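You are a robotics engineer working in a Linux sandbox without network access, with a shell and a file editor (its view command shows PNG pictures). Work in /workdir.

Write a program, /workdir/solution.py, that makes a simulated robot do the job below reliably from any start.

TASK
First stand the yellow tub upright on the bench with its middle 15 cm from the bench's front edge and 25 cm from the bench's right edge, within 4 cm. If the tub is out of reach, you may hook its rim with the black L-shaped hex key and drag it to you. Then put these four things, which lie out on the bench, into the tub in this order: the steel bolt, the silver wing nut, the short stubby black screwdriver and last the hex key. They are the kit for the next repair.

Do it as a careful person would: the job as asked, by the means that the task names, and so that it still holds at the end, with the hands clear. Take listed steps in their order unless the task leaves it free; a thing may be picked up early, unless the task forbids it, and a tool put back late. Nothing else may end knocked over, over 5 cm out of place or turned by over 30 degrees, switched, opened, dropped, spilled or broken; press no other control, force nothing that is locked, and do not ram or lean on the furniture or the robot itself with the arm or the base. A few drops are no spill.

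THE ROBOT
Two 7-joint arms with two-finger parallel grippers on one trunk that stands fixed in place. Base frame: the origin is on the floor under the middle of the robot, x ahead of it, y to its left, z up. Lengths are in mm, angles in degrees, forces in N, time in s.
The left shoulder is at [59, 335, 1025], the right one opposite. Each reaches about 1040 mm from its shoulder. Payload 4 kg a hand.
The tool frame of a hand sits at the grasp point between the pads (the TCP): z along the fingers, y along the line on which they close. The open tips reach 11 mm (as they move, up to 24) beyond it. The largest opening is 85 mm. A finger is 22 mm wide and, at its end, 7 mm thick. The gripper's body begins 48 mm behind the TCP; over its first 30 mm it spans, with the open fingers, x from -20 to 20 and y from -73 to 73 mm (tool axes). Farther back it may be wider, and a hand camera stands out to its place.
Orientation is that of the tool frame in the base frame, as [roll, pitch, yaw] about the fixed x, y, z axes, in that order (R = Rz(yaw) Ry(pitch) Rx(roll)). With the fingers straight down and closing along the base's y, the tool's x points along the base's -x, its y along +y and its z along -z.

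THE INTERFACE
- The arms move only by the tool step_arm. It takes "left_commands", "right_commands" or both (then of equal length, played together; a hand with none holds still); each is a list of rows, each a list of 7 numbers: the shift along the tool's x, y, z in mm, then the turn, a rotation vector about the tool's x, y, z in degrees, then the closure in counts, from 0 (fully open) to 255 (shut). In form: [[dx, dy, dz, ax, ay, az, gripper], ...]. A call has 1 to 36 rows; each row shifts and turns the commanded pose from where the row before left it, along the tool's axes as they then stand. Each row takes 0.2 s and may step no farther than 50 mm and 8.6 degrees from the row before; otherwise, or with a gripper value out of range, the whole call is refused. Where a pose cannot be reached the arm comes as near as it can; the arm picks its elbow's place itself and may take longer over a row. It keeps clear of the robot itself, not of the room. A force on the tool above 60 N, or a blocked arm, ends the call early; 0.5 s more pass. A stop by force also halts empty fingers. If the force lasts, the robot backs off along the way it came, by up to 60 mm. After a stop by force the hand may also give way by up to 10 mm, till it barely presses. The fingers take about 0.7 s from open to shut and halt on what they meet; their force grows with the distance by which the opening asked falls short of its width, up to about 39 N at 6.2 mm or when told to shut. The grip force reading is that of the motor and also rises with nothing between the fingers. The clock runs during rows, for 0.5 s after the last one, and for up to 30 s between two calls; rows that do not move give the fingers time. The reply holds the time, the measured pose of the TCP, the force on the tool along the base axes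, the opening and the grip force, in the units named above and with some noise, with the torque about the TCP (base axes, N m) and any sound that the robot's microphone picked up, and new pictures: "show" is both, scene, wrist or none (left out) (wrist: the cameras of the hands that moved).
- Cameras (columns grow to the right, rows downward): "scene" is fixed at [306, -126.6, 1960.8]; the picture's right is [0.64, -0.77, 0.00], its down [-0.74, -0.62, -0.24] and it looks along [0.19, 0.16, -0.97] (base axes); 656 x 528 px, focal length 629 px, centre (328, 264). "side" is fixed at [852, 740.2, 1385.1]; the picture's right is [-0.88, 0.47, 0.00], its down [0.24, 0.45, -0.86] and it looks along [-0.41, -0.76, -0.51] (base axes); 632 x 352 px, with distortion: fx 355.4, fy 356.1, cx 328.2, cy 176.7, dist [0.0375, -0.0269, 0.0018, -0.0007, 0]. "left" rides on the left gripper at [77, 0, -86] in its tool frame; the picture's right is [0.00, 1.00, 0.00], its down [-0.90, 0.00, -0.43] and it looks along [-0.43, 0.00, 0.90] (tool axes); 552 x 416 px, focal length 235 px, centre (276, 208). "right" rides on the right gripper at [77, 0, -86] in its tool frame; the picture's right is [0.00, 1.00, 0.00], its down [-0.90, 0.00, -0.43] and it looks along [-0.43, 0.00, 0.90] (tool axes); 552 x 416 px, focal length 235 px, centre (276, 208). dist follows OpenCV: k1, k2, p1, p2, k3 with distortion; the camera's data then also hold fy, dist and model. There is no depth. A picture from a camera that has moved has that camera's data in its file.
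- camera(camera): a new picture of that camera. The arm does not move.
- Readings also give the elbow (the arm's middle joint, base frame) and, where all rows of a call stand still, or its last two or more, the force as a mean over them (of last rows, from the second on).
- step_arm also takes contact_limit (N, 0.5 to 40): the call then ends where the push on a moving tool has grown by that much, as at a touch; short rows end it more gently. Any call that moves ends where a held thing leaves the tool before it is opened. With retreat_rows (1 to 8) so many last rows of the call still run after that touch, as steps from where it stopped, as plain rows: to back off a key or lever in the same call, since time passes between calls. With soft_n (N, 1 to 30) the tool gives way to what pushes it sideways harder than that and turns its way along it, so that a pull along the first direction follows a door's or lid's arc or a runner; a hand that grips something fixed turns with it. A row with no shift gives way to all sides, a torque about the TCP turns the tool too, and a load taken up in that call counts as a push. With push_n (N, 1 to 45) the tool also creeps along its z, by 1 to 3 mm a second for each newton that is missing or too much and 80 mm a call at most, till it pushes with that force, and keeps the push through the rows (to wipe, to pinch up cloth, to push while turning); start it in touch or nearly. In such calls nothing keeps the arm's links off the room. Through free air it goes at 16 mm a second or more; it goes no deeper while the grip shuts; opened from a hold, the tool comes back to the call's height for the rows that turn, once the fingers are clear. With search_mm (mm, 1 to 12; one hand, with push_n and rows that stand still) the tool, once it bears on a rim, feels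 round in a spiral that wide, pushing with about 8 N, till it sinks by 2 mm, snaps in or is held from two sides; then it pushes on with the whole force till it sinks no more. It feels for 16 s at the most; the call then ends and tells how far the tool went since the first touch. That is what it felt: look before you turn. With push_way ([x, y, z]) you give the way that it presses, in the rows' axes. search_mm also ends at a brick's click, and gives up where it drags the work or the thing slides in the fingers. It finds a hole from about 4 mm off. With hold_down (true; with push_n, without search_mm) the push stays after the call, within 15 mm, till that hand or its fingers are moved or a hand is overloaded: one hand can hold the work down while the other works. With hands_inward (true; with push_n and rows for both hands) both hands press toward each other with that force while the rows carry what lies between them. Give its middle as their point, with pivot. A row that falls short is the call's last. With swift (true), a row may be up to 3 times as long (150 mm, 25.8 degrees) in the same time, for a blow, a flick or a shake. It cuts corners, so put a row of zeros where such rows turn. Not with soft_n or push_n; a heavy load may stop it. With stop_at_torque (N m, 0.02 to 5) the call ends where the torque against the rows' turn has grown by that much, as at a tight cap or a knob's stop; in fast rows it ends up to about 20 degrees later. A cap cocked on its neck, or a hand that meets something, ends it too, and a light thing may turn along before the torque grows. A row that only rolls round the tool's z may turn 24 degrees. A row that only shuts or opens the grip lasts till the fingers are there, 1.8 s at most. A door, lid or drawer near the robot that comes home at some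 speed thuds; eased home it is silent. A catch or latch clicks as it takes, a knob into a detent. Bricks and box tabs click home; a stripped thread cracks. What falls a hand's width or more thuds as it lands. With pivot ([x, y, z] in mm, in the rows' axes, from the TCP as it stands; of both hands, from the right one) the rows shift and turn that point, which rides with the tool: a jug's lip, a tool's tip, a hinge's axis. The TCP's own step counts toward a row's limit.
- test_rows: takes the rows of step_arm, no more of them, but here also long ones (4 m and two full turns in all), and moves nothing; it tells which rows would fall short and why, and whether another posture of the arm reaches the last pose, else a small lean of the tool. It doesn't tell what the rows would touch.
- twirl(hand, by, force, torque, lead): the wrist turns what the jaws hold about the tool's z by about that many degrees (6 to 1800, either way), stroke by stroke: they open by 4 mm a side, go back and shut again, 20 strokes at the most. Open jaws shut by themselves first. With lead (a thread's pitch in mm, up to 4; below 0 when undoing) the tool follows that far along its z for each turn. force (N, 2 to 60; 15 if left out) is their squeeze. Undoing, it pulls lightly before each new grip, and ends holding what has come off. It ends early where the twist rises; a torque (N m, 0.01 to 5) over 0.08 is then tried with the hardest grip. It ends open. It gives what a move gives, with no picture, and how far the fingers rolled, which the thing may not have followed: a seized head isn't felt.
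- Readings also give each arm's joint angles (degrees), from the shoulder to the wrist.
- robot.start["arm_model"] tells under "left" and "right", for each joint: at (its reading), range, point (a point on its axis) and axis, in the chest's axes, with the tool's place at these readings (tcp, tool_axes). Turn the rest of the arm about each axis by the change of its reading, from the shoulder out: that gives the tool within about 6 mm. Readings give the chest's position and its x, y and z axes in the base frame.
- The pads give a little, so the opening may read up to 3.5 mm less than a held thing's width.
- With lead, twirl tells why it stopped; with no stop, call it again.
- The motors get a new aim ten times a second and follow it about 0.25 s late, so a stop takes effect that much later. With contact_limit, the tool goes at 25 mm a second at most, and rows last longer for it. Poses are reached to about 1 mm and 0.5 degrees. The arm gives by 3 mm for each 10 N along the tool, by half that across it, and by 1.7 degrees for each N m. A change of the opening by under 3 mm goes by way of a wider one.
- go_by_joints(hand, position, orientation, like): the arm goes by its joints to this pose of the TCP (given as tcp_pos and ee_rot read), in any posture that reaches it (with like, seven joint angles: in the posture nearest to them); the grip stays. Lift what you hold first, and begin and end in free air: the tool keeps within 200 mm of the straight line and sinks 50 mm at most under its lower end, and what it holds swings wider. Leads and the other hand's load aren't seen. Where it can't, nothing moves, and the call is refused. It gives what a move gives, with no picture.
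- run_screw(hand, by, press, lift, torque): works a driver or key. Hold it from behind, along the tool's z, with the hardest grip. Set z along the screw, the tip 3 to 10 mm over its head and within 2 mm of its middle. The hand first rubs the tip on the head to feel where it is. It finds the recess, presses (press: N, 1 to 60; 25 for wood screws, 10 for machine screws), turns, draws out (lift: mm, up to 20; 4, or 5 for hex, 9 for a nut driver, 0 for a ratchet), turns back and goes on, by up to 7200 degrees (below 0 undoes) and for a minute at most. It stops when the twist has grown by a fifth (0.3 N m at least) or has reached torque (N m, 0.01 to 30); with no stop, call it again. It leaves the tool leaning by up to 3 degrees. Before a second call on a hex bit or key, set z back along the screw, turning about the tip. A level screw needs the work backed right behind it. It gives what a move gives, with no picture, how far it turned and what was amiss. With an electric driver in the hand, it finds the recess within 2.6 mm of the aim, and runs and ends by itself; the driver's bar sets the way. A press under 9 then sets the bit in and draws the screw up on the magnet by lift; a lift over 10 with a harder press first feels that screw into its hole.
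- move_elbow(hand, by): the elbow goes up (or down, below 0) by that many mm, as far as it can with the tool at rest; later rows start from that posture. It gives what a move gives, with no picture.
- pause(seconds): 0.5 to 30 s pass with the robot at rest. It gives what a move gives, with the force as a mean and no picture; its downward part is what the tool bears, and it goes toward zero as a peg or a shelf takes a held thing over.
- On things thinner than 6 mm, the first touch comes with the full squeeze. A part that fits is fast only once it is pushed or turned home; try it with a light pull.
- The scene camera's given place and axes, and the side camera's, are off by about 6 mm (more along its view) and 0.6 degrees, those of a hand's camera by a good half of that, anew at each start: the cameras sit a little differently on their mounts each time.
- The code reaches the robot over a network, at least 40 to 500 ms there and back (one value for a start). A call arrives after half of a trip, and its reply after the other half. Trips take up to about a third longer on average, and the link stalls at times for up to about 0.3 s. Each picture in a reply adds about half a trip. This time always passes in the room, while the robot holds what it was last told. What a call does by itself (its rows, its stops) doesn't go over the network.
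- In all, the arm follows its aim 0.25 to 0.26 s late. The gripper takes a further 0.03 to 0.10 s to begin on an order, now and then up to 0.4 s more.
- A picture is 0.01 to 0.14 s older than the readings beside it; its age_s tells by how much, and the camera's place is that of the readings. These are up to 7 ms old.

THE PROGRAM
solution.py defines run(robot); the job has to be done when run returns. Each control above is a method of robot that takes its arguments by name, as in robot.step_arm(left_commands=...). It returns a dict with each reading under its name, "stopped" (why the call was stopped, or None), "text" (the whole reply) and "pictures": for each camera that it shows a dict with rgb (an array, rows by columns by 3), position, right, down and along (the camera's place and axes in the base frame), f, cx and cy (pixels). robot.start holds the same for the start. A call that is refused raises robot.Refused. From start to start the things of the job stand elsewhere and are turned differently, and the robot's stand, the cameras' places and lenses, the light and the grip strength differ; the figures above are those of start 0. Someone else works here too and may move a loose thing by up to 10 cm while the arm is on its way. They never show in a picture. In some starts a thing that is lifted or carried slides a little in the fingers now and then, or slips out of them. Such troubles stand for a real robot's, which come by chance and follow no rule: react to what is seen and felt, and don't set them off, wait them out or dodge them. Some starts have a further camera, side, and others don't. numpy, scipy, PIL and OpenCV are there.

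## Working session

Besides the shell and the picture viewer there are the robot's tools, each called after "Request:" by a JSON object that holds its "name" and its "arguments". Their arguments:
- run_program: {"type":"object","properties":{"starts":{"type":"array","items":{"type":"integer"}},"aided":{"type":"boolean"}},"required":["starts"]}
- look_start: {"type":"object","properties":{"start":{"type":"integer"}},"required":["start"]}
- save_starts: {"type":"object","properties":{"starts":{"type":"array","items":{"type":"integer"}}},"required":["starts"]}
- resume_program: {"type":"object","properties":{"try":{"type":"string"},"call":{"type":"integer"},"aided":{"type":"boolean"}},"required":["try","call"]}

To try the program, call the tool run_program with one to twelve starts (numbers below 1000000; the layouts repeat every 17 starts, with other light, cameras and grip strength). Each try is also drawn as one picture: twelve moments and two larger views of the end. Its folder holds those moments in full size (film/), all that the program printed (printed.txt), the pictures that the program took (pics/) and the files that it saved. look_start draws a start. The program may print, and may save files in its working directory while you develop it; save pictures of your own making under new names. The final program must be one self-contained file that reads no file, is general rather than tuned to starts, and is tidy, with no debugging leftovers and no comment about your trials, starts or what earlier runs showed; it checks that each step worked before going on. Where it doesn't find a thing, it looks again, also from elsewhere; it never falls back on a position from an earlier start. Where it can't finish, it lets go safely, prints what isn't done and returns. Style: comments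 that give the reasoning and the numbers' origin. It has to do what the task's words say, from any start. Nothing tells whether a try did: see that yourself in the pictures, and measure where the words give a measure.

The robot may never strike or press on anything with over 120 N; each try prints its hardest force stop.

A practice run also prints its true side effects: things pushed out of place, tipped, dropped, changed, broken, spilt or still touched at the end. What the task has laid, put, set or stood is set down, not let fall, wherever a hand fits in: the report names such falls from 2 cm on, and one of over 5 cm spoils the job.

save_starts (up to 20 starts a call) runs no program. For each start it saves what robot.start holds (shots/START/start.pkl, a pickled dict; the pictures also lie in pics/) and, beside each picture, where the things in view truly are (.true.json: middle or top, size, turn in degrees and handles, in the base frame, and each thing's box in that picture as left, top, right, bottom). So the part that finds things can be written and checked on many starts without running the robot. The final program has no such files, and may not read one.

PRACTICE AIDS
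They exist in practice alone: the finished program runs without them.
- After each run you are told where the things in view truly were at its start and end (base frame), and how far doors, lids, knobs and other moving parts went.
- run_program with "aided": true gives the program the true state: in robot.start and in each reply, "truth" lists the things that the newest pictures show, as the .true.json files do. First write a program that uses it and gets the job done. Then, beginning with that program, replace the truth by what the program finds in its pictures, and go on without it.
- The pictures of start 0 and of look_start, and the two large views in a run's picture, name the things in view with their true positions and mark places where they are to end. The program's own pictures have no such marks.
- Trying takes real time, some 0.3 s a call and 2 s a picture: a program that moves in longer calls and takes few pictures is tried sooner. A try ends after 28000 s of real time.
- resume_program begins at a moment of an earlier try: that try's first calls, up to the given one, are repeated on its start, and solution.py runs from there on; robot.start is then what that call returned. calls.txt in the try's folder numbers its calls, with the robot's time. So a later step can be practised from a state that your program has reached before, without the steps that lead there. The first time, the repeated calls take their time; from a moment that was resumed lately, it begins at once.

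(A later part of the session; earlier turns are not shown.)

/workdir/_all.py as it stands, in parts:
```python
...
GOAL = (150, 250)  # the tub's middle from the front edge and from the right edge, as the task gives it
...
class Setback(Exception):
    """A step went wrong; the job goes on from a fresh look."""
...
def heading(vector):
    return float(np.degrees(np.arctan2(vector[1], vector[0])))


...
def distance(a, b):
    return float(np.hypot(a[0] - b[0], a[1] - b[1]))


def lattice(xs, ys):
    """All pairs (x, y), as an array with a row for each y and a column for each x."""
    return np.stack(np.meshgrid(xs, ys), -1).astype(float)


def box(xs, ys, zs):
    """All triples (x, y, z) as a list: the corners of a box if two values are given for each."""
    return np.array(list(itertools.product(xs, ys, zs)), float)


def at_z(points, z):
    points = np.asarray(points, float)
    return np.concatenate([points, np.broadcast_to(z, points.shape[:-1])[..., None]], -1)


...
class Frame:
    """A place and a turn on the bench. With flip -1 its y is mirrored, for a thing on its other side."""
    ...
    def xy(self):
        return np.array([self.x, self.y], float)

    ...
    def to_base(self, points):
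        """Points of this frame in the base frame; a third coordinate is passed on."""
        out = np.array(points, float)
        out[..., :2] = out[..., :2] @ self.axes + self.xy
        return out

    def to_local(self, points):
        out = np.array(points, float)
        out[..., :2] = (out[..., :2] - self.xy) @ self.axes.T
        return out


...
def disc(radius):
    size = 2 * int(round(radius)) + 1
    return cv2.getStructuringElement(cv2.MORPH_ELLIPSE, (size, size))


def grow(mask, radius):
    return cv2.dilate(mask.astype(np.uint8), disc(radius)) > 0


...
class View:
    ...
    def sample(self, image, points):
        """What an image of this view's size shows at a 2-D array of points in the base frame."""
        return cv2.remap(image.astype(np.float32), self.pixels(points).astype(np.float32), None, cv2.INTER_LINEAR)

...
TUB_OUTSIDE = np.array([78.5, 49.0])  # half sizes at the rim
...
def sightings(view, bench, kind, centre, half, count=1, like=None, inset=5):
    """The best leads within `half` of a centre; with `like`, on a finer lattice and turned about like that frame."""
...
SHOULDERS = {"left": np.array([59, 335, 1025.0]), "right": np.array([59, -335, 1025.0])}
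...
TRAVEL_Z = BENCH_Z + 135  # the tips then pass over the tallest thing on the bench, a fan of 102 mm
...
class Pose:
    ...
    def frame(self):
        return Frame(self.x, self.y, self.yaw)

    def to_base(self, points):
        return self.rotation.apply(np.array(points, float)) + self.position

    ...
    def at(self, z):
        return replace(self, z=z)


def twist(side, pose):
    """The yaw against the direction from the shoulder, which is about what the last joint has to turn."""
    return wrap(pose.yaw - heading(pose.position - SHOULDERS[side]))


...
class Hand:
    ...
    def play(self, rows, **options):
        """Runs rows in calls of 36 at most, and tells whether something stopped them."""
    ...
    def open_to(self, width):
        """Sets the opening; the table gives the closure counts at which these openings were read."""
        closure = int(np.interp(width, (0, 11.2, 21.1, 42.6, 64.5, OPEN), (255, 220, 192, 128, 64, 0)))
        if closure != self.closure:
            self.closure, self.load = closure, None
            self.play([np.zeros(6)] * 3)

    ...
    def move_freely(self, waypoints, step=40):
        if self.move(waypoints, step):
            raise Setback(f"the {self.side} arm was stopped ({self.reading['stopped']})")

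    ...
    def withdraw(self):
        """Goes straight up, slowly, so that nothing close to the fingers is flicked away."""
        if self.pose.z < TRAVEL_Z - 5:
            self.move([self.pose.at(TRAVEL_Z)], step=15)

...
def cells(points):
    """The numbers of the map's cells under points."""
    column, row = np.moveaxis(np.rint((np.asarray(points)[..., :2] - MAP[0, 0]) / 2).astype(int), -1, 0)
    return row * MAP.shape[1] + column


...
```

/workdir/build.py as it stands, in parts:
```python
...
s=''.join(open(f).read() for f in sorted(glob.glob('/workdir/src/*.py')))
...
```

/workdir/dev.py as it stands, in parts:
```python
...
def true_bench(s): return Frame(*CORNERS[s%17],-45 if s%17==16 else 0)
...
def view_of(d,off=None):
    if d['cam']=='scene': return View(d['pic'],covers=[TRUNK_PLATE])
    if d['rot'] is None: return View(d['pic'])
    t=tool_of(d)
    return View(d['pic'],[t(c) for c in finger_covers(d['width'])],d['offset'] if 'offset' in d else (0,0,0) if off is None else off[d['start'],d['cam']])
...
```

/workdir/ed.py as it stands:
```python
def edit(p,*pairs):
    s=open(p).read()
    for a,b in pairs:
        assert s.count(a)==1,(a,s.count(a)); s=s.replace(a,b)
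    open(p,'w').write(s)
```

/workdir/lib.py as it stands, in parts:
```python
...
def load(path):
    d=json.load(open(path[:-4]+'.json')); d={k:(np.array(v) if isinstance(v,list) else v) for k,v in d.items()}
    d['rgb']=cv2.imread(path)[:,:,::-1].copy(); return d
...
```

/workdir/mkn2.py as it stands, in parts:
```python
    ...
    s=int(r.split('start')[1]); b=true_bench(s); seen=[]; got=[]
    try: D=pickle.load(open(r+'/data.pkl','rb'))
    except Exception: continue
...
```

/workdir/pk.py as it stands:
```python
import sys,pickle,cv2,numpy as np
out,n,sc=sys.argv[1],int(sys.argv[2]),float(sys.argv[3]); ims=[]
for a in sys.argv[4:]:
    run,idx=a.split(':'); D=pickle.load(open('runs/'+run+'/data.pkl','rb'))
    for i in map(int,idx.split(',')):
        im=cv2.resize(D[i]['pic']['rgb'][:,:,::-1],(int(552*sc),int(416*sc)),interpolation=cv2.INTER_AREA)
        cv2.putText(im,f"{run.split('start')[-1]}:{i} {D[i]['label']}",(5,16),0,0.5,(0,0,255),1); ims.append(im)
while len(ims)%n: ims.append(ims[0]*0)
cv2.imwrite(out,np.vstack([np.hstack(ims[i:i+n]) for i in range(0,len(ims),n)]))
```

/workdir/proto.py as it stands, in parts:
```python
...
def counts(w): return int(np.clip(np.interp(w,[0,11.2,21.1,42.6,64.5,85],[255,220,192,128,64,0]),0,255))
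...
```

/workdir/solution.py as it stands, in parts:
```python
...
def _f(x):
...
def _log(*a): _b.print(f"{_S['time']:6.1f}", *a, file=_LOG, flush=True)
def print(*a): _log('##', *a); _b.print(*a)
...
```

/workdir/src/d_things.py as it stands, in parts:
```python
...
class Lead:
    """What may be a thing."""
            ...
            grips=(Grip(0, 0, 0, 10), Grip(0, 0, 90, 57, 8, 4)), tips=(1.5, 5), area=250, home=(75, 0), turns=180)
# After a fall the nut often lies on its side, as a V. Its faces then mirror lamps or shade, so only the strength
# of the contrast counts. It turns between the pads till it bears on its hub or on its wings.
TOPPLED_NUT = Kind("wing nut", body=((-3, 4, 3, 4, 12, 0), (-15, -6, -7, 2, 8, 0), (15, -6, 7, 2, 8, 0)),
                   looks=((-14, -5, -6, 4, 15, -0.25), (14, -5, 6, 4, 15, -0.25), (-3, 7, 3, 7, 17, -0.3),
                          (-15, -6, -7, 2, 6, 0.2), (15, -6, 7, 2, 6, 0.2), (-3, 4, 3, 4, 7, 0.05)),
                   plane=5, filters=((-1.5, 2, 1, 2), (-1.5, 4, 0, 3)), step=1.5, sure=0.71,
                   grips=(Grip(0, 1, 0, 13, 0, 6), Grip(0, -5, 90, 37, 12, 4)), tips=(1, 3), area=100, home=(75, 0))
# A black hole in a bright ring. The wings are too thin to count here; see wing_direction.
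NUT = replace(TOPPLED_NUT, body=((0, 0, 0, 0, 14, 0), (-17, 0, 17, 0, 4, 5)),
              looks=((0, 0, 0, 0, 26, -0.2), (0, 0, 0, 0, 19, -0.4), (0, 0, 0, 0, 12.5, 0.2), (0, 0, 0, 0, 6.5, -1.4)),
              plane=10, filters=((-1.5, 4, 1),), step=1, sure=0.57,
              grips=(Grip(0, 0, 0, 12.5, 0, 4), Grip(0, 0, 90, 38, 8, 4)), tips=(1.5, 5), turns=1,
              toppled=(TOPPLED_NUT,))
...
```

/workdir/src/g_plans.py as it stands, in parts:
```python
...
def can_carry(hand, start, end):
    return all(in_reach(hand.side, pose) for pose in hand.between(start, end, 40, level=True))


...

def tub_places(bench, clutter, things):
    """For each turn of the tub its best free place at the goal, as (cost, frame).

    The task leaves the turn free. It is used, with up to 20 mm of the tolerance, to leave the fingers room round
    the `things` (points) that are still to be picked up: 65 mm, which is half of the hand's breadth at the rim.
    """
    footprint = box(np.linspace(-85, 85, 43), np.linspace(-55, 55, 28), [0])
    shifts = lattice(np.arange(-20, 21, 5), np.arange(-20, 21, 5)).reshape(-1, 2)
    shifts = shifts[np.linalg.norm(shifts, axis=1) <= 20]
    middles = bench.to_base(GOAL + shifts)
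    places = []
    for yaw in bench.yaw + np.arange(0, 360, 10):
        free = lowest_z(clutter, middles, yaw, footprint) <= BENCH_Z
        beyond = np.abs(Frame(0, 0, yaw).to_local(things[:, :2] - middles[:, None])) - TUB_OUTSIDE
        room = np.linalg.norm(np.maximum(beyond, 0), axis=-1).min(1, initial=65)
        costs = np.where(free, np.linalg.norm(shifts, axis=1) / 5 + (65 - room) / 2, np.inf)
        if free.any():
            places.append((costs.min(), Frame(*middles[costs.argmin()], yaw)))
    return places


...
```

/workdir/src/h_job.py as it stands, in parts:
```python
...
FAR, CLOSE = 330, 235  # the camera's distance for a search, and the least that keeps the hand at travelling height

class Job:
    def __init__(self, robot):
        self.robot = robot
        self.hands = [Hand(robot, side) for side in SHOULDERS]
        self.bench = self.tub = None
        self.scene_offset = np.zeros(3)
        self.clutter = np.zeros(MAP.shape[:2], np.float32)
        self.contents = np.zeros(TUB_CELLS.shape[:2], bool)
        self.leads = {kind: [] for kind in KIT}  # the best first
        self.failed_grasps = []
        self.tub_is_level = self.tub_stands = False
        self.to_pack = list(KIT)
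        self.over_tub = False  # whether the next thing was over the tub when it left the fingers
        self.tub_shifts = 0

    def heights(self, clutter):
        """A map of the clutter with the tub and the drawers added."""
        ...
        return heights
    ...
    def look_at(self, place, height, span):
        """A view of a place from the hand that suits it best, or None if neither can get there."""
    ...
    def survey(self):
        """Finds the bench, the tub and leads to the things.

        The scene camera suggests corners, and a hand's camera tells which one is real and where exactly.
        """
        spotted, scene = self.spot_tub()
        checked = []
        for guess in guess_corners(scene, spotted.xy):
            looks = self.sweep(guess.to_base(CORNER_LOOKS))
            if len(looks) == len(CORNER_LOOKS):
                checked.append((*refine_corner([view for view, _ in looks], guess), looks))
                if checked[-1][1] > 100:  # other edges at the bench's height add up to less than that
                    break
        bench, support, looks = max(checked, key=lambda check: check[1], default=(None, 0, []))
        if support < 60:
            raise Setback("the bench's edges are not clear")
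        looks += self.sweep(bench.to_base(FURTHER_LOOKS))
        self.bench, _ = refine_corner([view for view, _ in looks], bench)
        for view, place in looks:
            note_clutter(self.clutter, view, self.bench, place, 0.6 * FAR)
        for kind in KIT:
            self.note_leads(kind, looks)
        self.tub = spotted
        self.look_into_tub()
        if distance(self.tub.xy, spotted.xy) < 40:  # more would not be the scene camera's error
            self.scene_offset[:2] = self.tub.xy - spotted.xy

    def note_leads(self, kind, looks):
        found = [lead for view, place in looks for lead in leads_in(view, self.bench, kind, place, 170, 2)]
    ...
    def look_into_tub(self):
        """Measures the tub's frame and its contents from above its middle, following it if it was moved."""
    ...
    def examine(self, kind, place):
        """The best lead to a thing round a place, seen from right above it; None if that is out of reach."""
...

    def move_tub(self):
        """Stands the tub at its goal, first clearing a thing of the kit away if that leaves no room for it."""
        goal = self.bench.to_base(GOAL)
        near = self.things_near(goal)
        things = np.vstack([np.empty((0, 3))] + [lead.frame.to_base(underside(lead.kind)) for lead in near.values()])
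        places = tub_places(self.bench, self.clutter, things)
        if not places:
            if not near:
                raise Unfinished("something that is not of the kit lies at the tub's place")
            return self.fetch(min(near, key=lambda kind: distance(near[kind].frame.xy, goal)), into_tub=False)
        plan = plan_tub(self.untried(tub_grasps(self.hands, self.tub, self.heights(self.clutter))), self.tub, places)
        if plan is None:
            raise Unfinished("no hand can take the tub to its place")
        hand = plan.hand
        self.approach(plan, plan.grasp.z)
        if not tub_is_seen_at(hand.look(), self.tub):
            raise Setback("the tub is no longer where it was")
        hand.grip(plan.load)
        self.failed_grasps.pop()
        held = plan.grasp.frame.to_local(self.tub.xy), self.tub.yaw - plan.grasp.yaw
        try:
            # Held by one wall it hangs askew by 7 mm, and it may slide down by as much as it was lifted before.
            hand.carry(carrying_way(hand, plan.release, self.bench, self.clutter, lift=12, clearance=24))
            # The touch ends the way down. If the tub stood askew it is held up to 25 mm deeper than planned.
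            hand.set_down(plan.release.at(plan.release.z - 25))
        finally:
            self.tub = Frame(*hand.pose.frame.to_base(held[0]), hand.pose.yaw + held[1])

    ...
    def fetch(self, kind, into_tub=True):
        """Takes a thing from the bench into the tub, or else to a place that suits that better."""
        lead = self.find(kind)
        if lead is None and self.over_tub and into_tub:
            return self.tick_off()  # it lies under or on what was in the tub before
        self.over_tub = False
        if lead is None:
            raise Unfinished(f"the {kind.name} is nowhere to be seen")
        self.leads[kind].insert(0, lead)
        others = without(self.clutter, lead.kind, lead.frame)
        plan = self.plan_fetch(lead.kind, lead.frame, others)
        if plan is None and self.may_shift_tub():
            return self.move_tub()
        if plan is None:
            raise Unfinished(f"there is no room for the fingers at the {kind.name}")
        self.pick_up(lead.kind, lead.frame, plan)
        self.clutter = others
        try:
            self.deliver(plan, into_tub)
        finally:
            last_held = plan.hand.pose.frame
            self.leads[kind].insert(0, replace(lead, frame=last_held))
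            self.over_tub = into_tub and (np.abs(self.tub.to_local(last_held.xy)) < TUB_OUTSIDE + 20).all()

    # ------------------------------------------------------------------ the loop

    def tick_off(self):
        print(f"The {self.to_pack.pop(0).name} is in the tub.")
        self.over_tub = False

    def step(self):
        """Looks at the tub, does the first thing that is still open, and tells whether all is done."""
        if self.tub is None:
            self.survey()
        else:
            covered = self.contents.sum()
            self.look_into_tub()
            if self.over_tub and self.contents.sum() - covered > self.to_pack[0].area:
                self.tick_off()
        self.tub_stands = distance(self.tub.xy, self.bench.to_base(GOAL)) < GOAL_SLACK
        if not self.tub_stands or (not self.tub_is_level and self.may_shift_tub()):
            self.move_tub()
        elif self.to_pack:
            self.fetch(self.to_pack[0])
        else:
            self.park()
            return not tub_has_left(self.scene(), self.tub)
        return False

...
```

```bash
cd /workdir; cat > e1.py <<'E'
from ed import edit
edit('src/d_things.py',
('''# After a fall the nut often lies on its side, as a V. Its faces then mirror lamps or shade, so only the strength
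# of the contrast counts. It turns between the pads till it bears on its hub or on its wings.
''','''# After a fall the nut often lies on its side, as a V. Its wings then mostly mirror the lamps, but not from all sides,
# so one filter counts contrast of either sign. It turns between the pads till it bears on its hub or on its wings.
'''),
('''                   looks=((-14, -5, -6, 4, 15, -0.25), (14, -5, 6, 4, 15, -0.25), (-3, 7, 3, 7, 17, -0.3),
                          (-15, -6, -7, 2, 6, 0.2), (15, -6, 7, 2, 6, 0.2), (-3, 4, 3, 4, 7, 0.05)),
                   plane=5, filters=((-1.5, 2, 1, 2), (-1.5, 4, 0, 3)), step=1.5, sure=0.71,
''','''                   looks=((-16, -5.5, -7, 4, 13, -0.6), (16, -5.5, 7, 4, 13, -0.6), (-3, 7, 3, 7, 17, -0.5),
                          (-17, -6.5, -8, 2, 4, 0.65), (17, -6.5, 8, 2, 4, 0.65), (-3, 4, 3, 4, 7, -0.1)),
                   plane=5, filters=((-1.1, 3, 1), (-0.5, 1.5, 1, 2)), step=1.5, sure=0.57,
'''))
edit('src/g_plans.py',
('''def tub_places(bench, clutter, things):
    """For each turn of the tub its best free place at the goal, as (cost, frame).

    The task leaves the turn free. It is used, with up to 20 mm of the tolerance, to leave the fingers room round
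    the `things` (points) that are still to be picked up: 65 mm, which is half of the hand's breadth at the rim.
    """
    footprint = box(np.linspace(-85, 85, 43), np.linspace(-55, 55, 28), [0])
    shifts = lattice(np.arange(-20, 21, 5), np.arange(-20, 21, 5)).reshape(-1, 2)
    shifts = shifts[np.linalg.norm(shifts, axis=1) <= 20]
''','''def tub_places(bench, clutter, things, leeway):
    """For each turn of the tub its best free place within `leeway` of the goal, as (cost, frame).

    The task leaves the turn free. It is used, with the leeway, to leave the fingers room round the `things`
    (points) that are still to be picked up: 65 mm, which is half of the hand's breadth at the rim.
    """
    footprint = box(np.linspace(-85, 85, 43), np.linspace(-55, 55, 28), [0])
    shifts = lattice(*[np.linspace(-leeway, leeway, 9)] * 2).reshape(-1, 2)
    on_bench = (GOAL + shifts).min(1) > np.hypot(*TUB_OUTSIDE)
    shifts = shifts[(np.linalg.norm(shifts, axis=1) <= leeway) & on_bench]
'''))
edit('src/h_job.py',
('''    def move_tub(self):
        """Stands the tub at its goal, first clearing a thing of the kit away if that leaves no room for it."""
''','''    def move_tub(self, leeway=AT_GOAL):
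        """Stands the tub at its goal, first clearing a thing of the kit away if that leaves no room for it."""
'''),
('tub_places(self.bench, self.clutter, things)','tub_places(self.bench, self.clutter, things, leeway)'),
('''            return self.move_tub()
        if plan is None:
''','''            return self.move_tub(AT_GOAL if into_tub else ASIDE)
        if plan is None:
'''),
('''

class Job:
''','''# The tub's leeway round its goal: half of the task's tolerance, or enough to get at a thing that lies right there.
AT_GOAL, ASIDE = 20, 120


class Job:
'''),
('''        self.over_tub = False  # whether the next thing was over the tub when it left the fingers
''','''        self.contents_before = None  # kept while the next thing has left the fingers over the tub, but is not seen
'''),
('''        if lead is None and self.over_tub and into_tub:
            return self.tick_off()  # it lies under or on what was in the tub before
        self.over_tub = False
''','''        # A thing that lies under or on others covers little more of the floor, so it must also be gone from the bench.
        if lead is None and into_tub and self.newly_covered() > kind.area / 4:
            return self.tick_off()
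        self.contents_before = None
'''),
('''            self.over_tub = into_tub and (np.abs(self.tub.to_local(last_held.xy)) < TUB_OUTSIDE + 20).all()
''','''            if into_tub and (np.abs(self.tub.to_local(last_held.xy)) < TUB_OUTSIDE + 20).all():
                self.contents_before = self.contents
'''),
('''    def tick_off(self):
        print(f"The {self.to_pack.pop(0).name} is in the tub.")
        self.over_tub = False
''','''    def newly_covered(self):
        """How many mm2 of the tub's floor were bare before a thing left the fingers over it, and are not now."""
        return 0 if self.contents_before is None else np.sum(self.contents & ~grow(self.contents_before, 2))

    def tick_off(self):
        print(f"The {self.to_pack.pop(0).name} is in the tub.")
        self.contents_before = None
'''),
('''            covered = self.contents.sum()
            self.look_into_tub()
            if self.over_tub and self.contents.sum() - covered > self.to_pack[0].area:
                self.tick_off()
''','''            self.look_into_tub()
            # What was there before may only have rolled, so the covered area must also have grown as a whole.
            if self.newly_covered() and self.contents.sum() - self.contents_before.sum() > self.to_pack[0].area:
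                self.tick_off()
'''))
E
python3 e1.py
cat > hook_n.py <<'E'

_carry = Hand.carry; _J = []; _N = [0]
_init = Job.__init__
def _i(s, r): _init(s, r); s.to_pack = [NUT]; _J.append(s); _J.append(np.random.default_rng(int(r.start['left_tcp_pos'][0] * 10)))
Job.__init__ = _i
_find = Job.find
def _fd(s, kind):
    t = _S['now']['wing nut']; l = s.examine(kind, np.array(t['centre'][:2]) + _J[1].uniform(-15, 15, 2))
    t = _S['now']['wing nut']
    _log('## FOUND', _f(l), 'tilt', t['tilt'], 'z', t['centre'][2], 'err', _f(distance(l.frame.xy, t['centre'])), 'pic', len(_DATA) - 1)
    if distance(l.frame.xy, t['centre']) > 8: return Lead(0.6, TOPPLED_NUT if t['tilt'] > 20 else NUT, Frame(*t['centre'][:2], t['yaw']))
    return l
Job.find = _fd
def _c(h, way):
    J, rng = _J
    if h.load.width == 3 or _N[0] >= 6: return _carry(h, way)
    _N[0] += 1; H = cv2.dilate(J.heights(J.clutter), disc(22)); start = h.pose
    for _ in range(500):
        spot = J.bench.to_base([rng.uniform(150, 330), rng.uniform(130, 600)])
        p = replace(start, x=spot[0], y=spot[1], yaw=heading(spot - SHOULDERS[h.side][:2]) + twist(h.side, start) * 0.5)
        if H.take(cells(spot)) == 0 and can_carry(h, start, p): break
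    h.move_freely([start.at(TRAVEL_Z)], step=25); h.move_freely([p.at(TRAVEL_Z)])
    h.move_freely([replace(p.at(h.load.rest_z + rng.uniform(35, 60)), tilt=rng.choice([-1, 1]) * 0 + p.tilt + 25 * np.sign(rng.normal() if abs(p.tilt) < 5 else -p.tilt))])
    w = h.width; h.load = None; h.open_to(w + 7); h.play([np.zeros(6)] * 4); h.withdraw(); J.look_at(spot, 0, FAR)
    raise Setback('forced slip')
Hand.carry = _c
E
python3 build.py dev hook_n.py
```

```text
1571 lines
```

Request:
{"name": "run_program", "arguments": {"starts": [71,72,73,74,75,76], "aided": true}}

```text
start 71: the program ran to its end; ended at 1193 s after 452 calls; force stops 0; side effects: none; picture: runs/022_start71/film.png
truly, at the start (base frame, mm): parts tub middle [775.0, -203.0, 835.0], turned -90.0 degrees; bolt middle [564.0, 97.0, 809.0], turned 107.0 degrees; wing nut middle [408.0, 294.0, 810.0], turned -143.0 degrees; stubby screwdriver middle [396.0, -235.0, 816.0], turned 86.0 degrees; large hex key middle [586.0, 232.0, 804.0], turned -134.0 degrees
truly, at the end (base frame, mm): parts tub middle [522.0, -44.0, 835.0], turned -90.0 degrees; bolt middle [564.0, 97.0, 809.0], turned 107.0 degrees; wing nut middle [220.0, 21.0, 57.0], turned 85.0 degrees; stubby screwdriver middle [396.0, -235.0, 816.0], turned 86.0 degrees; large hex key middle [586.0, 232.0, 804.0], turned -134.0 degrees; heater lead middle [695.0, 622.0, 805.0]
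truly, parts that move: fan lock ring turns from 0 (shut) to 360 (open) degrees: 360 at the start, 360 to 360 on the way, 360 at the end; fan rotor turns from 0 (shut) to 360 (open) degrees: -0 at the start, -0 to -0 on the way, -0 at the end; bottom third small parts cabinet drawer slides from 0 (shut) to 125 (open) mm: 0 at the start, 0 to 0 on the way, 0 at the end; bottom right small parts cabinet drawer slides from 0 (shut) to 125 (open) mm: 0 at the start, 0 to 0 on the way, 0 at the end; third third small parts cabinet drawer slides from 0 (shut) to 125 (open) mm: 0 at the start, 0 to 0 on the way, 0 at the end; third right small parts cabinet drawer slides from 0 (shut) to 125 (open) mm: 0 at the start, 0 to 0 on the way, 0 at the end; heater lock ring turns from 0 (shut) to 360 (open) degrees: 0 at the start, 0 to 0 on the way, 0 at the end; power button slides from 0 (shut) to 1 (open) mm: -0 at the start, -0 to -0 on the way, -0 at the end
Looking again, because forced slip.
Looking again, because the wing nut is no longer where it was.
Looking again, because the wing nut is no longer where it was.
Looking again, because the wing nut is no longer where it was.
Looking again, because the wing nut is no longer where it was.
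Looking again, because the wing nut is no longer where it was.
Looking again, because the wing nut is no longer where it was.
Looking again, because the wing nut is no longer where it was.
Looking again, because the wing nut is no longer where it was.
Looking again, because the wing nut is no longer where it was.
Looking again, because the wing nut is no longer where it was.
Looking again, because the wing nut is no longer where it was.
Looking again, because the wing nut is no longer where it was.
Looking again, because the wing nut is no longer where it was.
Looking again, because the wing nut is no longer where it was.
Looking again, because the wing nut is no longer where it was.
Looking again, because the wing nut is no longer where it was.
Looking again, because the wing nut is no longer where it was.
Looking again, because the wing nut is no longer where it was.
Looking again, because the wing nut is no longer where it was.
Looking again, because the wing nut is no longer where it was.
Looking again, because the wing nut is no longer where it was.
Looking again, because the wing nut is no longer where it was.
Looking again, because the wing nut is no longer where it was.
Looking again, because the wing nut is no longer where it was.
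Looking again, because the wing nut is no longer where it was.
Looking again, because the wing nut is no longer where it was.
Looking again, because the wing nut is no longer where it was.
Looking again, because the wing nut is no longer where it was.
Not done, because there were too many setbacks: packing the wing nut.

start 72: the program ran to its end; ended at 503 s after 229 calls; force stops 0; side effects: none; picture: runs/022_start72/film.png
truly, at the start (base frame, mm): parts tub middle [779.0, -201.0, 835.0], turned -61.0 degrees; work bench top [750.0, 550.0, 800.0], turned -90.0 degrees; bolt middle [421.0, 212.0, 809.0], turned -47.0 degrees; wing nut middle [554.0, 188.0, 810.0], turned -27.0 degrees; stubby screwdriver middle [519.0, -253.0, 816.0], turned 39.0 degrees; large hex key middle [578.0, 314.0, 804.0], turned -124.0 degrees; fan plug middle [666.0, 264.0, 807.0], turned 11.0 degrees; fan lock ring middle [665.0, 275.0, 808.0], turned to 360.0 degrees (shut 0.0, open 360.0)
truly, at the end (base frame, mm): parts tub middle [507.0, -49.0, 835.0], turned -60.0 degrees; work bench top [750.0, 550.0, 800.0], turned -90.0 degrees; bolt middle [421.0, 212.0, 809.0], turned -47.0 degrees; wing nut middle [458.0, -70.0, 810.0], turned -64.0 degrees; stubby screwdriver middle [519.0, -253.0, 816.0], turned 39.0 degrees; large hex key middle [578.0, 314.0, 804.0], turned -124.0 degrees; heater lead middle [695.0, 622.0, 805.0]
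truly, parts that move: fan lock ring turns from 0 (shut) to 360 (open) degrees: 360 at the start, 360 to 360 on the way, 360 at the end; fan rotor turns from 0 (shut) to 360 (open) degrees: -0 at the start, -0 to -0 on the way, -0 at the end; bottom second small parts cabinet drawer slides from 0 (shut) to 125 (open) mm: 0 at the start, 0 to 0 on the way, 0 at the end; third second small parts cabinet drawer slides from 0 (shut) to 125 (open) mm: 0 at the start, 0 to 0 on the way, 0 at the end; unit button slides from 0 (shut) to 2 (open) mm: -0 at the start, -0 to -0 on the way, -0 at the end; heater lock ring turns from 0 (shut) to 360 (open) degrees: 0 at the start, 0 to 0 on the way, 0 at the end; power button slides from 0 (shut) to 1 (open) mm: -0 at the start, -0 to -0 on the way, -0 at the end; settings button slides from 0 (shut) to 1 (open) mm: -0 at the start, -0 to -0 on the way, -0 at the end
Looking again, because the wing nut is no longer where it was.
Looking again, because forced slip.
Looking again, because forced slip.
Looking again, because forced slip.
Looking again, because forced slip.
Looking again, because forced slip.
Looking again, because forced slip.
The wing nut is in the tub.
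The tub stands at its place with the kit in it.

start 73: the program ran to its end; ended at 598 s after 276 calls; force stops 0; side effects: none; picture: runs/022_start73/film.png
truly, at the start (base frame, mm): parts tub middle [686.0, -190.0, 835.0], turned -8.0 degrees; bolt middle [619.0, 224.0, 809.0], turned 21.0 degrees; wing nut middle [536.0, 418.0, 810.0], turned 32.0 degrees; stubby screwdriver middle [452.0, -216.0, 816.0], turned -117.0 degrees; large hex key middle [459.0, 183.0, 804.0], turned 177.0 degrees; fan lock ring middle [715.0, 275.0, 808.0], turned to 360.0 degrees (shut 0.0, open 360.0); fan plug middle [716.0, 264.0, 807.0], turned 11.0 degrees
truly, at the end (base frame, mm): parts tub middle [558.0, -65.0, 835.0], turned -100.0 degrees; bolt middle [619.0, 224.0, 809.0], turned 21.0 degrees; wing nut middle [520.0, -76.0, 809.0], turned -116.0 degrees; stubby screwdriver middle [452.0, -216.0, 816.0], turned -117.0 degrees; large hex key middle [459.0, 183.0, 804.0], turned 177.0 degrees
truly, parts that move: fan lock ring turns from 0 (shut) to 360 (open) degrees: 360 at the start, 360 to 360 on the way, 360 at the end; fan rotor turns from 0 (shut) to 360 (open) degrees: -0 at the start, -0 to -0 on the way, -0 at the end; bottom third small parts cabinet drawer slides from 0 (shut) to 125 (open) mm: 0 at the start, 0 to 0 on the way, 0 at the end; bottom right small parts cabinet drawer slides from 0 (shut) to 125 (open) mm: 0 at the start, 0 to 0 on the way, 0 at the end; third third small parts cabinet drawer slides from 0 (shut) to 125 (open) mm: 0 at the start, 0 to 0 on the way, 0 at the end; third right small parts cabinet drawer slides from 0 (shut) to 125 (open) mm: 0 at the start, 0 to 0 on the way, 0 at the end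; sensor housing slides from 0 (shut) to 0 (open) mm: 0 at the start, 0 to 0 on the way, 0 at the end; unit button slides from 0 (shut) to 2 (open) mm: -0 at the start, -0 to -0 on the way, -0 at the end
Looking again, because forced slip.
Looking again, because forced slip.
Looking again, because forced slip.
Looking again, because forced slip.
Looking again, because forced slip.
Looking again, because the fingers met something on the way down.
Looking again, because forced slip.
The wing nut is in the tub.
The tub stands at its place with the kit in it.

start 74: the program ran to its end; ended at 572 s after 234 calls; force stops 0; side effects: none; picture: runs/022_start74/film.png
truly, at the start (base frame, mm): parts tub middle [848.0, -176.0, 835.0], turned 89.0 degrees; bolt middle [693.0, -77.0, 809.0], turned -58.0 degrees; wing nut middle [517.0, 276.0, 810.0], turned -108.0 degrees; stubby screwdriver middle [515.0, -149.0, 816.0], turned 80.0 degrees; large hex key middle [630.0, 249.0, 804.0], turned -164.0 degrees; fan plug middle [716.0, 314.0, 807.0], turned 11.0 degrees; fan lock ring middle [715.0, 325.0, 808.0], turned to 360.0 degrees (shut 0.0, open 360.0)
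truly, at the end (base frame, mm): parts tub middle [549.0, -11.0, 835.0], turned 40.0 degrees; bolt middle [693.0, -77.0, 809.0], turned -58.0 degrees; wing nut middle [578.0, -50.0, 814.0], turned -158.0 degrees; stubby screwdriver middle [515.0, -149.0, 816.0], turned 80.0 degrees; large hex key middle [630.0, 249.0, 804.0], turned -164.0 degrees
truly, parts that move: fan lock ring turns from 0 (shut) to 360 (open) degrees: 360 at the start, 360 to 360 on the way, 360 at the end; fan rotor turns from 0 (shut) to 360 (open) degrees: -0 at the start, -0 to -0 on the way, -0 at the end; bottom right small parts cabinet drawer slides from 0 (shut) to 125 (open) mm: 0 at the start, 0 to 0 on the way, 0 at the end; heater lock ring turns from 0 (shut) to 360 (open) degrees: 0 at the start, 0 to 0 on the way, 0 at the end; power button slides from 0 (shut) to 1 (open) mm: -0 at the start, -0 to -0 on the way, -0 at the end; settings button slides from 0 (shut) to 1 (open) mm: -0 at the start, -0 to -0 on the way, -0 at the end; down arrow button slides from 0 (shut) to 1 (open) mm: -0 at the start, -0 to -0 on the way, -0 at the end; up arrow button slides from 0 (shut) to 1 (open) mm: -0 at the start, -0 to -0 on the way, -0 at the end
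Looking again, because the wing nut is no longer where it was.
Looking again, because forced slip.
Looking again, because forced slip.
Looking again, because forced slip.
Looking again, because forced slip.
Looking again, because forced slip.
Looking again, because forced slip.
The wing nut is in the tub.
The tub stands at its place with the kit in it.

start 75: the program ran to its end; ended at 1338 s after 520 calls; force stops 0; side effects: wing nut was let fall 5 cm into its place; picture: runs/022_start75/film.png
truly, at the start (base frame, mm): parts tub middle [756.0, -230.0, 835.0], turned -90.0 degrees; work bench top [750.0, 500.0, 800.0], turned -90.0 degrees; bolt middle [520.0, 213.0, 809.0], turned -75.0 degrees; wing nut middle [386.0, 127.0, 810.0], turned -61.0 degrees; stubby screwdriver middle [399.0, -286.0, 816.0], turned 170.0 degrees; large hex key middle [599.0, 80.0, 804.0], turned -114.0 degrees
truly, at the end (base frame, mm): parts tub middle [512.0, -99.0, 835.0], turned -90.0 degrees; work bench top [750.0, 500.0, 800.0], turned -90.0 degrees; bolt middle [520.0, 213.0, 809.0], turned -75.0 degrees; wing nut middle [580.0, 71.0, 809.0], turned 138.0 degrees; stubby screwdriver middle [399.0, -286.0, 816.0], turned 170.0 degrees; large hex key middle [599.0, 80.0, 804.0], turned -114.0 degrees; notebook middle [510.0, 900.0, 806.0], turned 0.0 degrees; heater lead middle [695.0, 572.0, 805.0]
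truly, parts that move: fan rotor turns from 0 (shut) to 360 (open) degrees: -0 at the start, -0 to -0 on the way, -0 at the end; bottom right small parts cabinet drawer slides from 0 (shut) to 125 (open) mm: 0 at the start, 0 to 0 on the way, 0 at the end; third right small parts cabinet drawer slides from 0 (shut) to 125 (open) mm: 0 at the start, 0 to 0 on the way, 0 at the end; bottom third small parts cabinet drawer slides from 0 (shut) to 125 (open) mm: 0 at the start, 0 to 0 on the way, 0 at the end; third third small parts cabinet drawer slides from 0 (shut) to 125 (open) mm: 0 at the start, 0 to 0 on the way, 0 at the end; fan lock ring turns from 0 (shut) to 360 (open) degrees: 360 at the start, 360 to 360 on the way, 360 at the end; heater lock ring turns from 0 (shut) to 360 (open) degrees: 0 at the start, 0 to 0 on the way, 0 at the end; unit button slides from 0 (shut) to 2 (open) mm: -0 at the start, -0 to -0 on the way, -0 at the end
Looking again, because the tub is no longer where it was.
Looking again, because forced slip.
Looking again, because forced slip.
Looking again, because forced slip.
Looking again, because forced slip.
Looking again, because forced slip.
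Looking again, because forced slip.
Looking again, because the wing nut is no longer where it was.
Looking again, because the wing nut is no longer where it was.
Looking again, because the fingers met something on the way down.
Looking again, because the wing nut is no longer where it was.
Looking again, because the wing nut is no longer where it was.
Looking again, because the wing nut is no longer where it was.
Looking again, because the wing nut is no longer where it was.
Looking again, because the wing nut is no longer where it was.
Looking again, because the wing nut is no longer where it was.
Looking again, because the wing nut is no longer where it was.
Looking again, because the fingers met something on the way down.
Looking again, because the wing nut is no longer where it was.
Looking again, because the wing nut is no longer where it was.
Looking again, because the wing nut is no longer where it was.
Looking again, because the wing nut is no longer where it was.
Looking again, because the wing nut is no longer where it was.
Looking again, because the wing nut is no longer where it was.
Looking again, because the wing nut is no longer where it was.
Looking again, because the wing nut is no longer where it was.
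Looking again, because the wing nut is no longer where it was.
Looking again, because the wing nut is no longer where it was.
Looking again, because the wing nut is no longer where it was.
Not done, because there were too many setbacks: packing the wing nut.

start 76: the program ran to its end; ended at 472 s after 207 calls; force stops 0; side effects: none; picture: runs/022_start76/film.png
truly, at the start (base frame, mm): parts tub middle [758.0, -230.0, 835.0], turned -90.0 degrees; bolt middle [646.0, -45.0, 809.0], turned 104.0 degrees; wing nut middle [551.0, 277.0, 810.0], turned 92.0 degrees; stubby screwdriver middle [415.0, -264.0, 816.0], turned 33.0 degrees; large hex key middle [529.0, 158.0, 804.0], turned -89.0 degrees; fan plug middle [666.0, 214.0, 807.0], turned 11.0 degrees; fan lock ring middle [665.0, 225.0, 808.0], turned to 360.0 degrees (shut 0.0, open 360.0); pencil middle [698.0, -112.0, 804.0], turned -4.0 degrees; fan lead middle [782.0, 18.0, 802.0]
truly, at the end (base frame, mm): parts tub middle [511.0, -97.0, 835.0], turned -90.0 degrees; bolt middle [646.0, -45.0, 809.0], turned 104.0 degrees; wing nut middle [468.0, -97.0, 809.0], turned -99.0 degrees; stubby screwdriver middle [415.0, -264.0, 816.0], turned 33.0 degrees; large hex key middle [533.0, 156.0, 804.0], turned -89.0 degrees; heater lead middle [695.0, 572.0, 805.0]
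truly, parts that move: fan lock ring turns from 0 (shut) to 360 (open) degrees: 360 at the start, 360 to 360 on the way, 360 at the end; fan rotor turns from 0 (shut) to 360 (open) degrees: -0 at the start, -0 to -0 on the way, -0 at the end; bottom right small parts cabinet drawer slides from 0 (shut) to 125 (open) mm: 0 at the start, 0 to 0 on the way, 0 at the end; bottom third small parts cabinet drawer slides from 0 (shut) to 125 (open) mm: 0 at the start, 0 to 0 on the way, 0 at the end; third right small parts cabinet drawer slides from 0 (shut) to 125 (open) mm: 0 at the start, 0 to 0 on the way, 0 at the end; heater lock ring turns from 0 (shut) to 360 (open) degrees: 0 at the start, 0 to 0 on the way, 0 at the end; unit button slides from 0 (shut) to 2 (open) mm: -0 at the start, -0 to -0 on the way, -0 at the end; sensor housing slides from 0 (shut) to 0 (open) mm: 0 at the start, 0 to 0 on the way, 0 at the end
Looking again, because the load slipped out of the fingers.
Looking again, because forced slip.
Looking again, because forced slip.
Looking again, because forced slip.
Looking again, because forced slip.
Looking again, because forced slip.
The wing nut is in the tub.
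The tub stands at its place with the kit in it.
```

```bash
cd /workdir; for s in 71 72 73 74 75 76; do echo "=== $s"; grep -E "FOUND|grip .*Load\(1|sight wing nut (5|100) " runs/022_start$s/log.txt | awk '/FOUND/{printf "\n%s %s %s %s %s %s %s %s %s %s %s %s", $4,$5,$6,$7,$8,$9,$10,$11,$12,$13,"|",""; n=0} /sight/{if(n++<2) printf " %s:%s",$5,$6} /grip/{printf " GRIP w %s",$9}' | head -12; echo; done;  python3 pk.py v/a.png 2 1.3 022_start75:45,46,47,49
```

```text
=== 71
 5:[0.85 5:[0.85
[0.85 F(409,294,36)] tilt 0 z 810.0 err 0.62 pic 13 |  5:[0.70 100:[0.70 GRIP w 12.5
[0.00 F(106,-100,171)] tilt 50 z 57.0 err 167 pic 18 |  5:[0.00t 100:[0.00t
[0.00 F(85,-98,90)] tilt 50 z 57.0 err 180 pic 21 |  5:[0.00t 100:[0.00t
[0.00 F(92,-118,12)] tilt 50 z 57.0 err 189 pic 24 |  5:[0.00t 100:[0.00t
[0.00 F(89,-110,150)] tilt 50 z 57.0 err 185 pic 27 |  5:[0.00t 100:[0.00t
[0.00 F(83,-116,117)] tilt 50 z 57.0 err 194 pic 30 |  5:[0.00t 100:[0.00t
[0.00 F(98,-94,111)] tilt 50 z 57.0 err 168 pic 33 |  5:[0.00t 100:[0.00t
[0.00 F(86,-109,129)] tilt 50 z 57.0 err 186 pic 36 |  5:[0.00t 100:[0.00t
[0.00 F(103,-92,111)] tilt 50 z 57.0 err 163 pic 39 |  5:[0.00t 100:[0.00t
[0.00 F(96,-118,126)] tilt 50 z 57.0 err 186 pic 42 |  5:[0.00t 100:[0.00t
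[0.00 F(87,-102,123)] tilt 50 z 57.0 err 181 pic 45 |  5:[0.00t 100:[0.00t

=== 72
 5:[0.79 5:[0.79
[0.82 F(554,188,153)] tilt 0 z 810.0 err 0.61 pic 14 |  5:[0.06 100:[0.44
[0.74 F(470,230,147)] tilt 0 z 810.0 err 1.52 pic 17 |  5:[0.59 100:[0.59 GRIP w 12.6
[0.73t F(586,119,-172)] tilt 114 z 805.0 err 1.96 pic 22 |  5:[0.68t 100:[0.68t GRIP w 9.5
[0.63t F(664,110,-129)] tilt 103 z 808.0 err 1.06 pic 27 |  5:[0.51t 100:[0.51t GRIP w 9.5
[0.37t F(765,11,-154)] tilt 0 z 810.0 err 122 pic 34 |  5:[0.46 100:[0.46 GRIP w 12.6
[0.54 F(523,257,51)] tilt 0 z 810.0 err 0.76 pic 39 |  5:[0.48 100:[0.48 GRIP w 12.5
[0.66t F(514,139,-36)] tilt 114 z 805.0 err 2.0 pic 44 |  5:[0.64t 100:[0.64t GRIP w 17.0
[0.61t F(630,195,-2)] tilt 90 z 806.0 err 1.35 pic 49 |  5:[0.67t 100:[0.67t GRIP w 15.6
=== 73
 5:[0.76 5:[0.76
[0.76 F(536,418,33)] tilt 0 z 810.0 err 0.37 pic 13 |  5:[0.70 100:[0.70 GRIP w 12.5
[0.70t F(680,62,-62)] tilt 114 z 805.0 err 0.99 pic 18 |  5:[0.68t 100:[0.68t GRIP w 17.4
[0.77 F(552,226,177)] tilt 0 z 810.0 err 1.58 pic 23 |  5:[0.67 100:[0.67 GRIP w 12.9
[0.69t F(652,23,-117)] tilt 90 z 806.0 err 1.92 pic 28 |  5:[0.65t 100:[0.65t GRIP w 15.5
[0.65t F(604,81,-22)] tilt 90 z 806.0 err 2.2 pic 33 |  5:[0.69t 100:[0.68t GRIP w 15.4
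[0.71 F(574,39,129)] tilt 0 z 810.0 err 1.46 pic 38 |  5:[0.71 5:[0.71
[0.80 F(574,40,132)] tilt 0 z 810.0 err 1.37 pic 42 |  5:[0.72 5:[0.72
[0.76 F(574,40,129)] tilt 0 z 810.0 err 1.32 pic 48 |  5:[0.46 100:[0.46 GRIP w 12.3
[0.67t F(543,24,-51)] tilt 114 z 805.0 err 1.66 pic 53 |  5:[0.48t 100:[0.54t GRIP w 11.5
=== 74
 5:[0.77 5:[0.77
[0.77 F(517,277,75)] tilt 0 z 810.0 err 0.59 pic 13 |  5:[0.01 100:[0.10
[0.74 F(515,177,75)] tilt 0 z 810.0 err 0.38 pic 16 |  5:[0.65 100:[0.64 GRIP w 12.5
[0.70 F(621,101,117)] tilt 0 z 810.0 err 1.02 pic 21 |  5:[0.68 100:[0.68 GRIP w 12.5
[0.67t F(573,162,-39)] tilt 90 z 806.0 err 1.42 pic 26 |  5:[0.69t 100:[0.68t GRIP w 15.7
[0.71 F(652,55,3)] tilt 0 z 810.0 err 0.62 pic 31 |  5:[0.71 5:[0.71
[0.72 F(653,56,6)] tilt 0 z 810.0 err 1.17 pic 35 |  5:[0.64 100:[0.64 GRIP w 12.5
[0.73 F(608,92,33)] tilt 0 z 810.0 err 1.26 pic 40 |  5:[0.60 100:[0.60 GRIP w 12.4
[0.73 F(523,131,6)] tilt 0 z 810.0 err 1.20 pic 45 |  5:[0.76 100:[0.76 GRIP w 12.4
[0.37t F(585,125,-134)] tilt 180 z 810.0 err 4.9 pic 50 |  5:[0.36t 100:[0.37t GRIP w 12.5
=== 75
 5:[0.86 5:[0.79
[0.86 F(386,128,117)] tilt 0 z 810.0 err 0.72 pic 16 |  5:[0.76 100:[0.76 GRIP w 12.7
[0.54t F(595,241,81)] tilt 114 z 805.0 err 2.1 pic 21 |  5:[0.48t 100:[0.48t GRIP w 17.2
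[0.71t F(512,60,-69)] tilt 114 z 805.0 err 0.94 pic 26 |  5:[0.72t 100:[0.72t GRIP w 16.8
[0.86 F(541,266,138)] tilt 0 z 810.0 err 0.74 pic 31 |  5:[0.69 100:[0.69 GRIP w 12.3
[0.83 F(523,123,120)] tilt 0 z 810.0 err 0.42 pic 36 |  5:[0.75 100:[0.75 GRIP w 12.5
[0.57 F(528,101,135)] tilt 50 z 811.0 err 1.08 pic 41 |  5:[0.26 100:[0.27 GRIP w 12.5
[0.41t F(520,203,-44)] tilt 152 z 809.0 err 145 pic 47 |  5:[0.25t 100:[0.32t
[0.44t F(518,203,-39)] tilt 152 z 809.0 err 146 pic 51 |  5:[0.24t 100:[0.36t
[0.42t F(580,81,99)] tilt 152 z 809.0 err 10.4 pic 54 |  5:[0.27t 100:[0.34t
[0.41t F(685,16,148)] tilt 152 z 809.0 err 119 pic 59 |  5:[0.22t 100:[0.34t
[0.40t F(572,64,36)] tilt 152 z 809.0 err 10.5 pic 62 |  5:[0.25t 100:[0.40t

=== 76
 5:[0.87 5:[0.87
[0.87 F(548,277,93)] tilt 0 z 810.0 err 2.8 pic 13 |  5:[0.74 100:[0.74 GRIP w 12.2
[0.66t F(610,245,-140)] tilt 114 z 805.0 err 1.42 pic 17 |  5:[0.69t 100:[0.69t GRIP w 17.2
[0.72t F(595,129,-88)] tilt 114 z 805.0 err 2.7 pic 22 |  5:[0.72t 100:[0.72t GRIP w 17.1
[0.72 F(568,90,63)] tilt 0 z 810.0 err 2.2 pic 27 |  5:[0.54 100:[0.55 GRIP w 12.1
[0.39t F(553,-231,-134)] tilt 180 z 810.0 err 4.9 pic 32 |  5:[0.38t 100:[0.39t GRIP w 13.9
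[0.57t F(586,-237,44)] tilt 90 z 806.0 err 1.23 pic 37 |  5:[0.59t 100:[0.59t GRIP w 15.1
[0.43t F(562,17,84)] tilt 114 z 805.0 err 2.5 pic 42 |  5:[0.48t 100:[0.48t GRIP w 17.3
```

```bash
cd /workdir; cat > t37.py <<'E'
from dev import *
ims=[]
for a in sys.argv[1:]:
    run,idx=a.split(':'); D=pickle.load(open('runs/'+run+'/data.pkl','rb')); b=true_bench(int(run.split('start')[1]))
    for i in map(int,idx.split(',')):
        d=D[i]; v=view_of(d); t=d['truth']['wing nut']; xy=np.array(t['centre'][:2])
        im=v.sample(v.rgb,at_z(lattice(xy[0]+np.arange(-45,45,1/3),xy[1]+np.arange(-45,45,1/3)),808)).clip(0,255).astype(np.uint8)[:,:,::-1].copy()
        sc=[sightings(v,b,k,xy,7)[0].likeness for k in (NUT,)+NUT.toppled]
        cv2.putText(im,f"{run[-2:]}:{i} tilt{t['tilt']} "+' '.join(f'{s:.2f}' for s in sc),(2,14),0,0.5,(0,0,255),1); ims.append(im)
while len(ims)%5: ims.append(ims[0]*0)
cv2.imwrite('v/a.png',np.vstack([np.hstack(ims[i:i+5]) for i in range(0,len(ims),5)]))
E
python3 t37.py 022_start72:32,33,34,39 022_start74:48,49,50 022_start76:31,32,37,40,41,42 022_start75:21,41,46,47,54,62 022_start73:38
```

```text
(no output)
```

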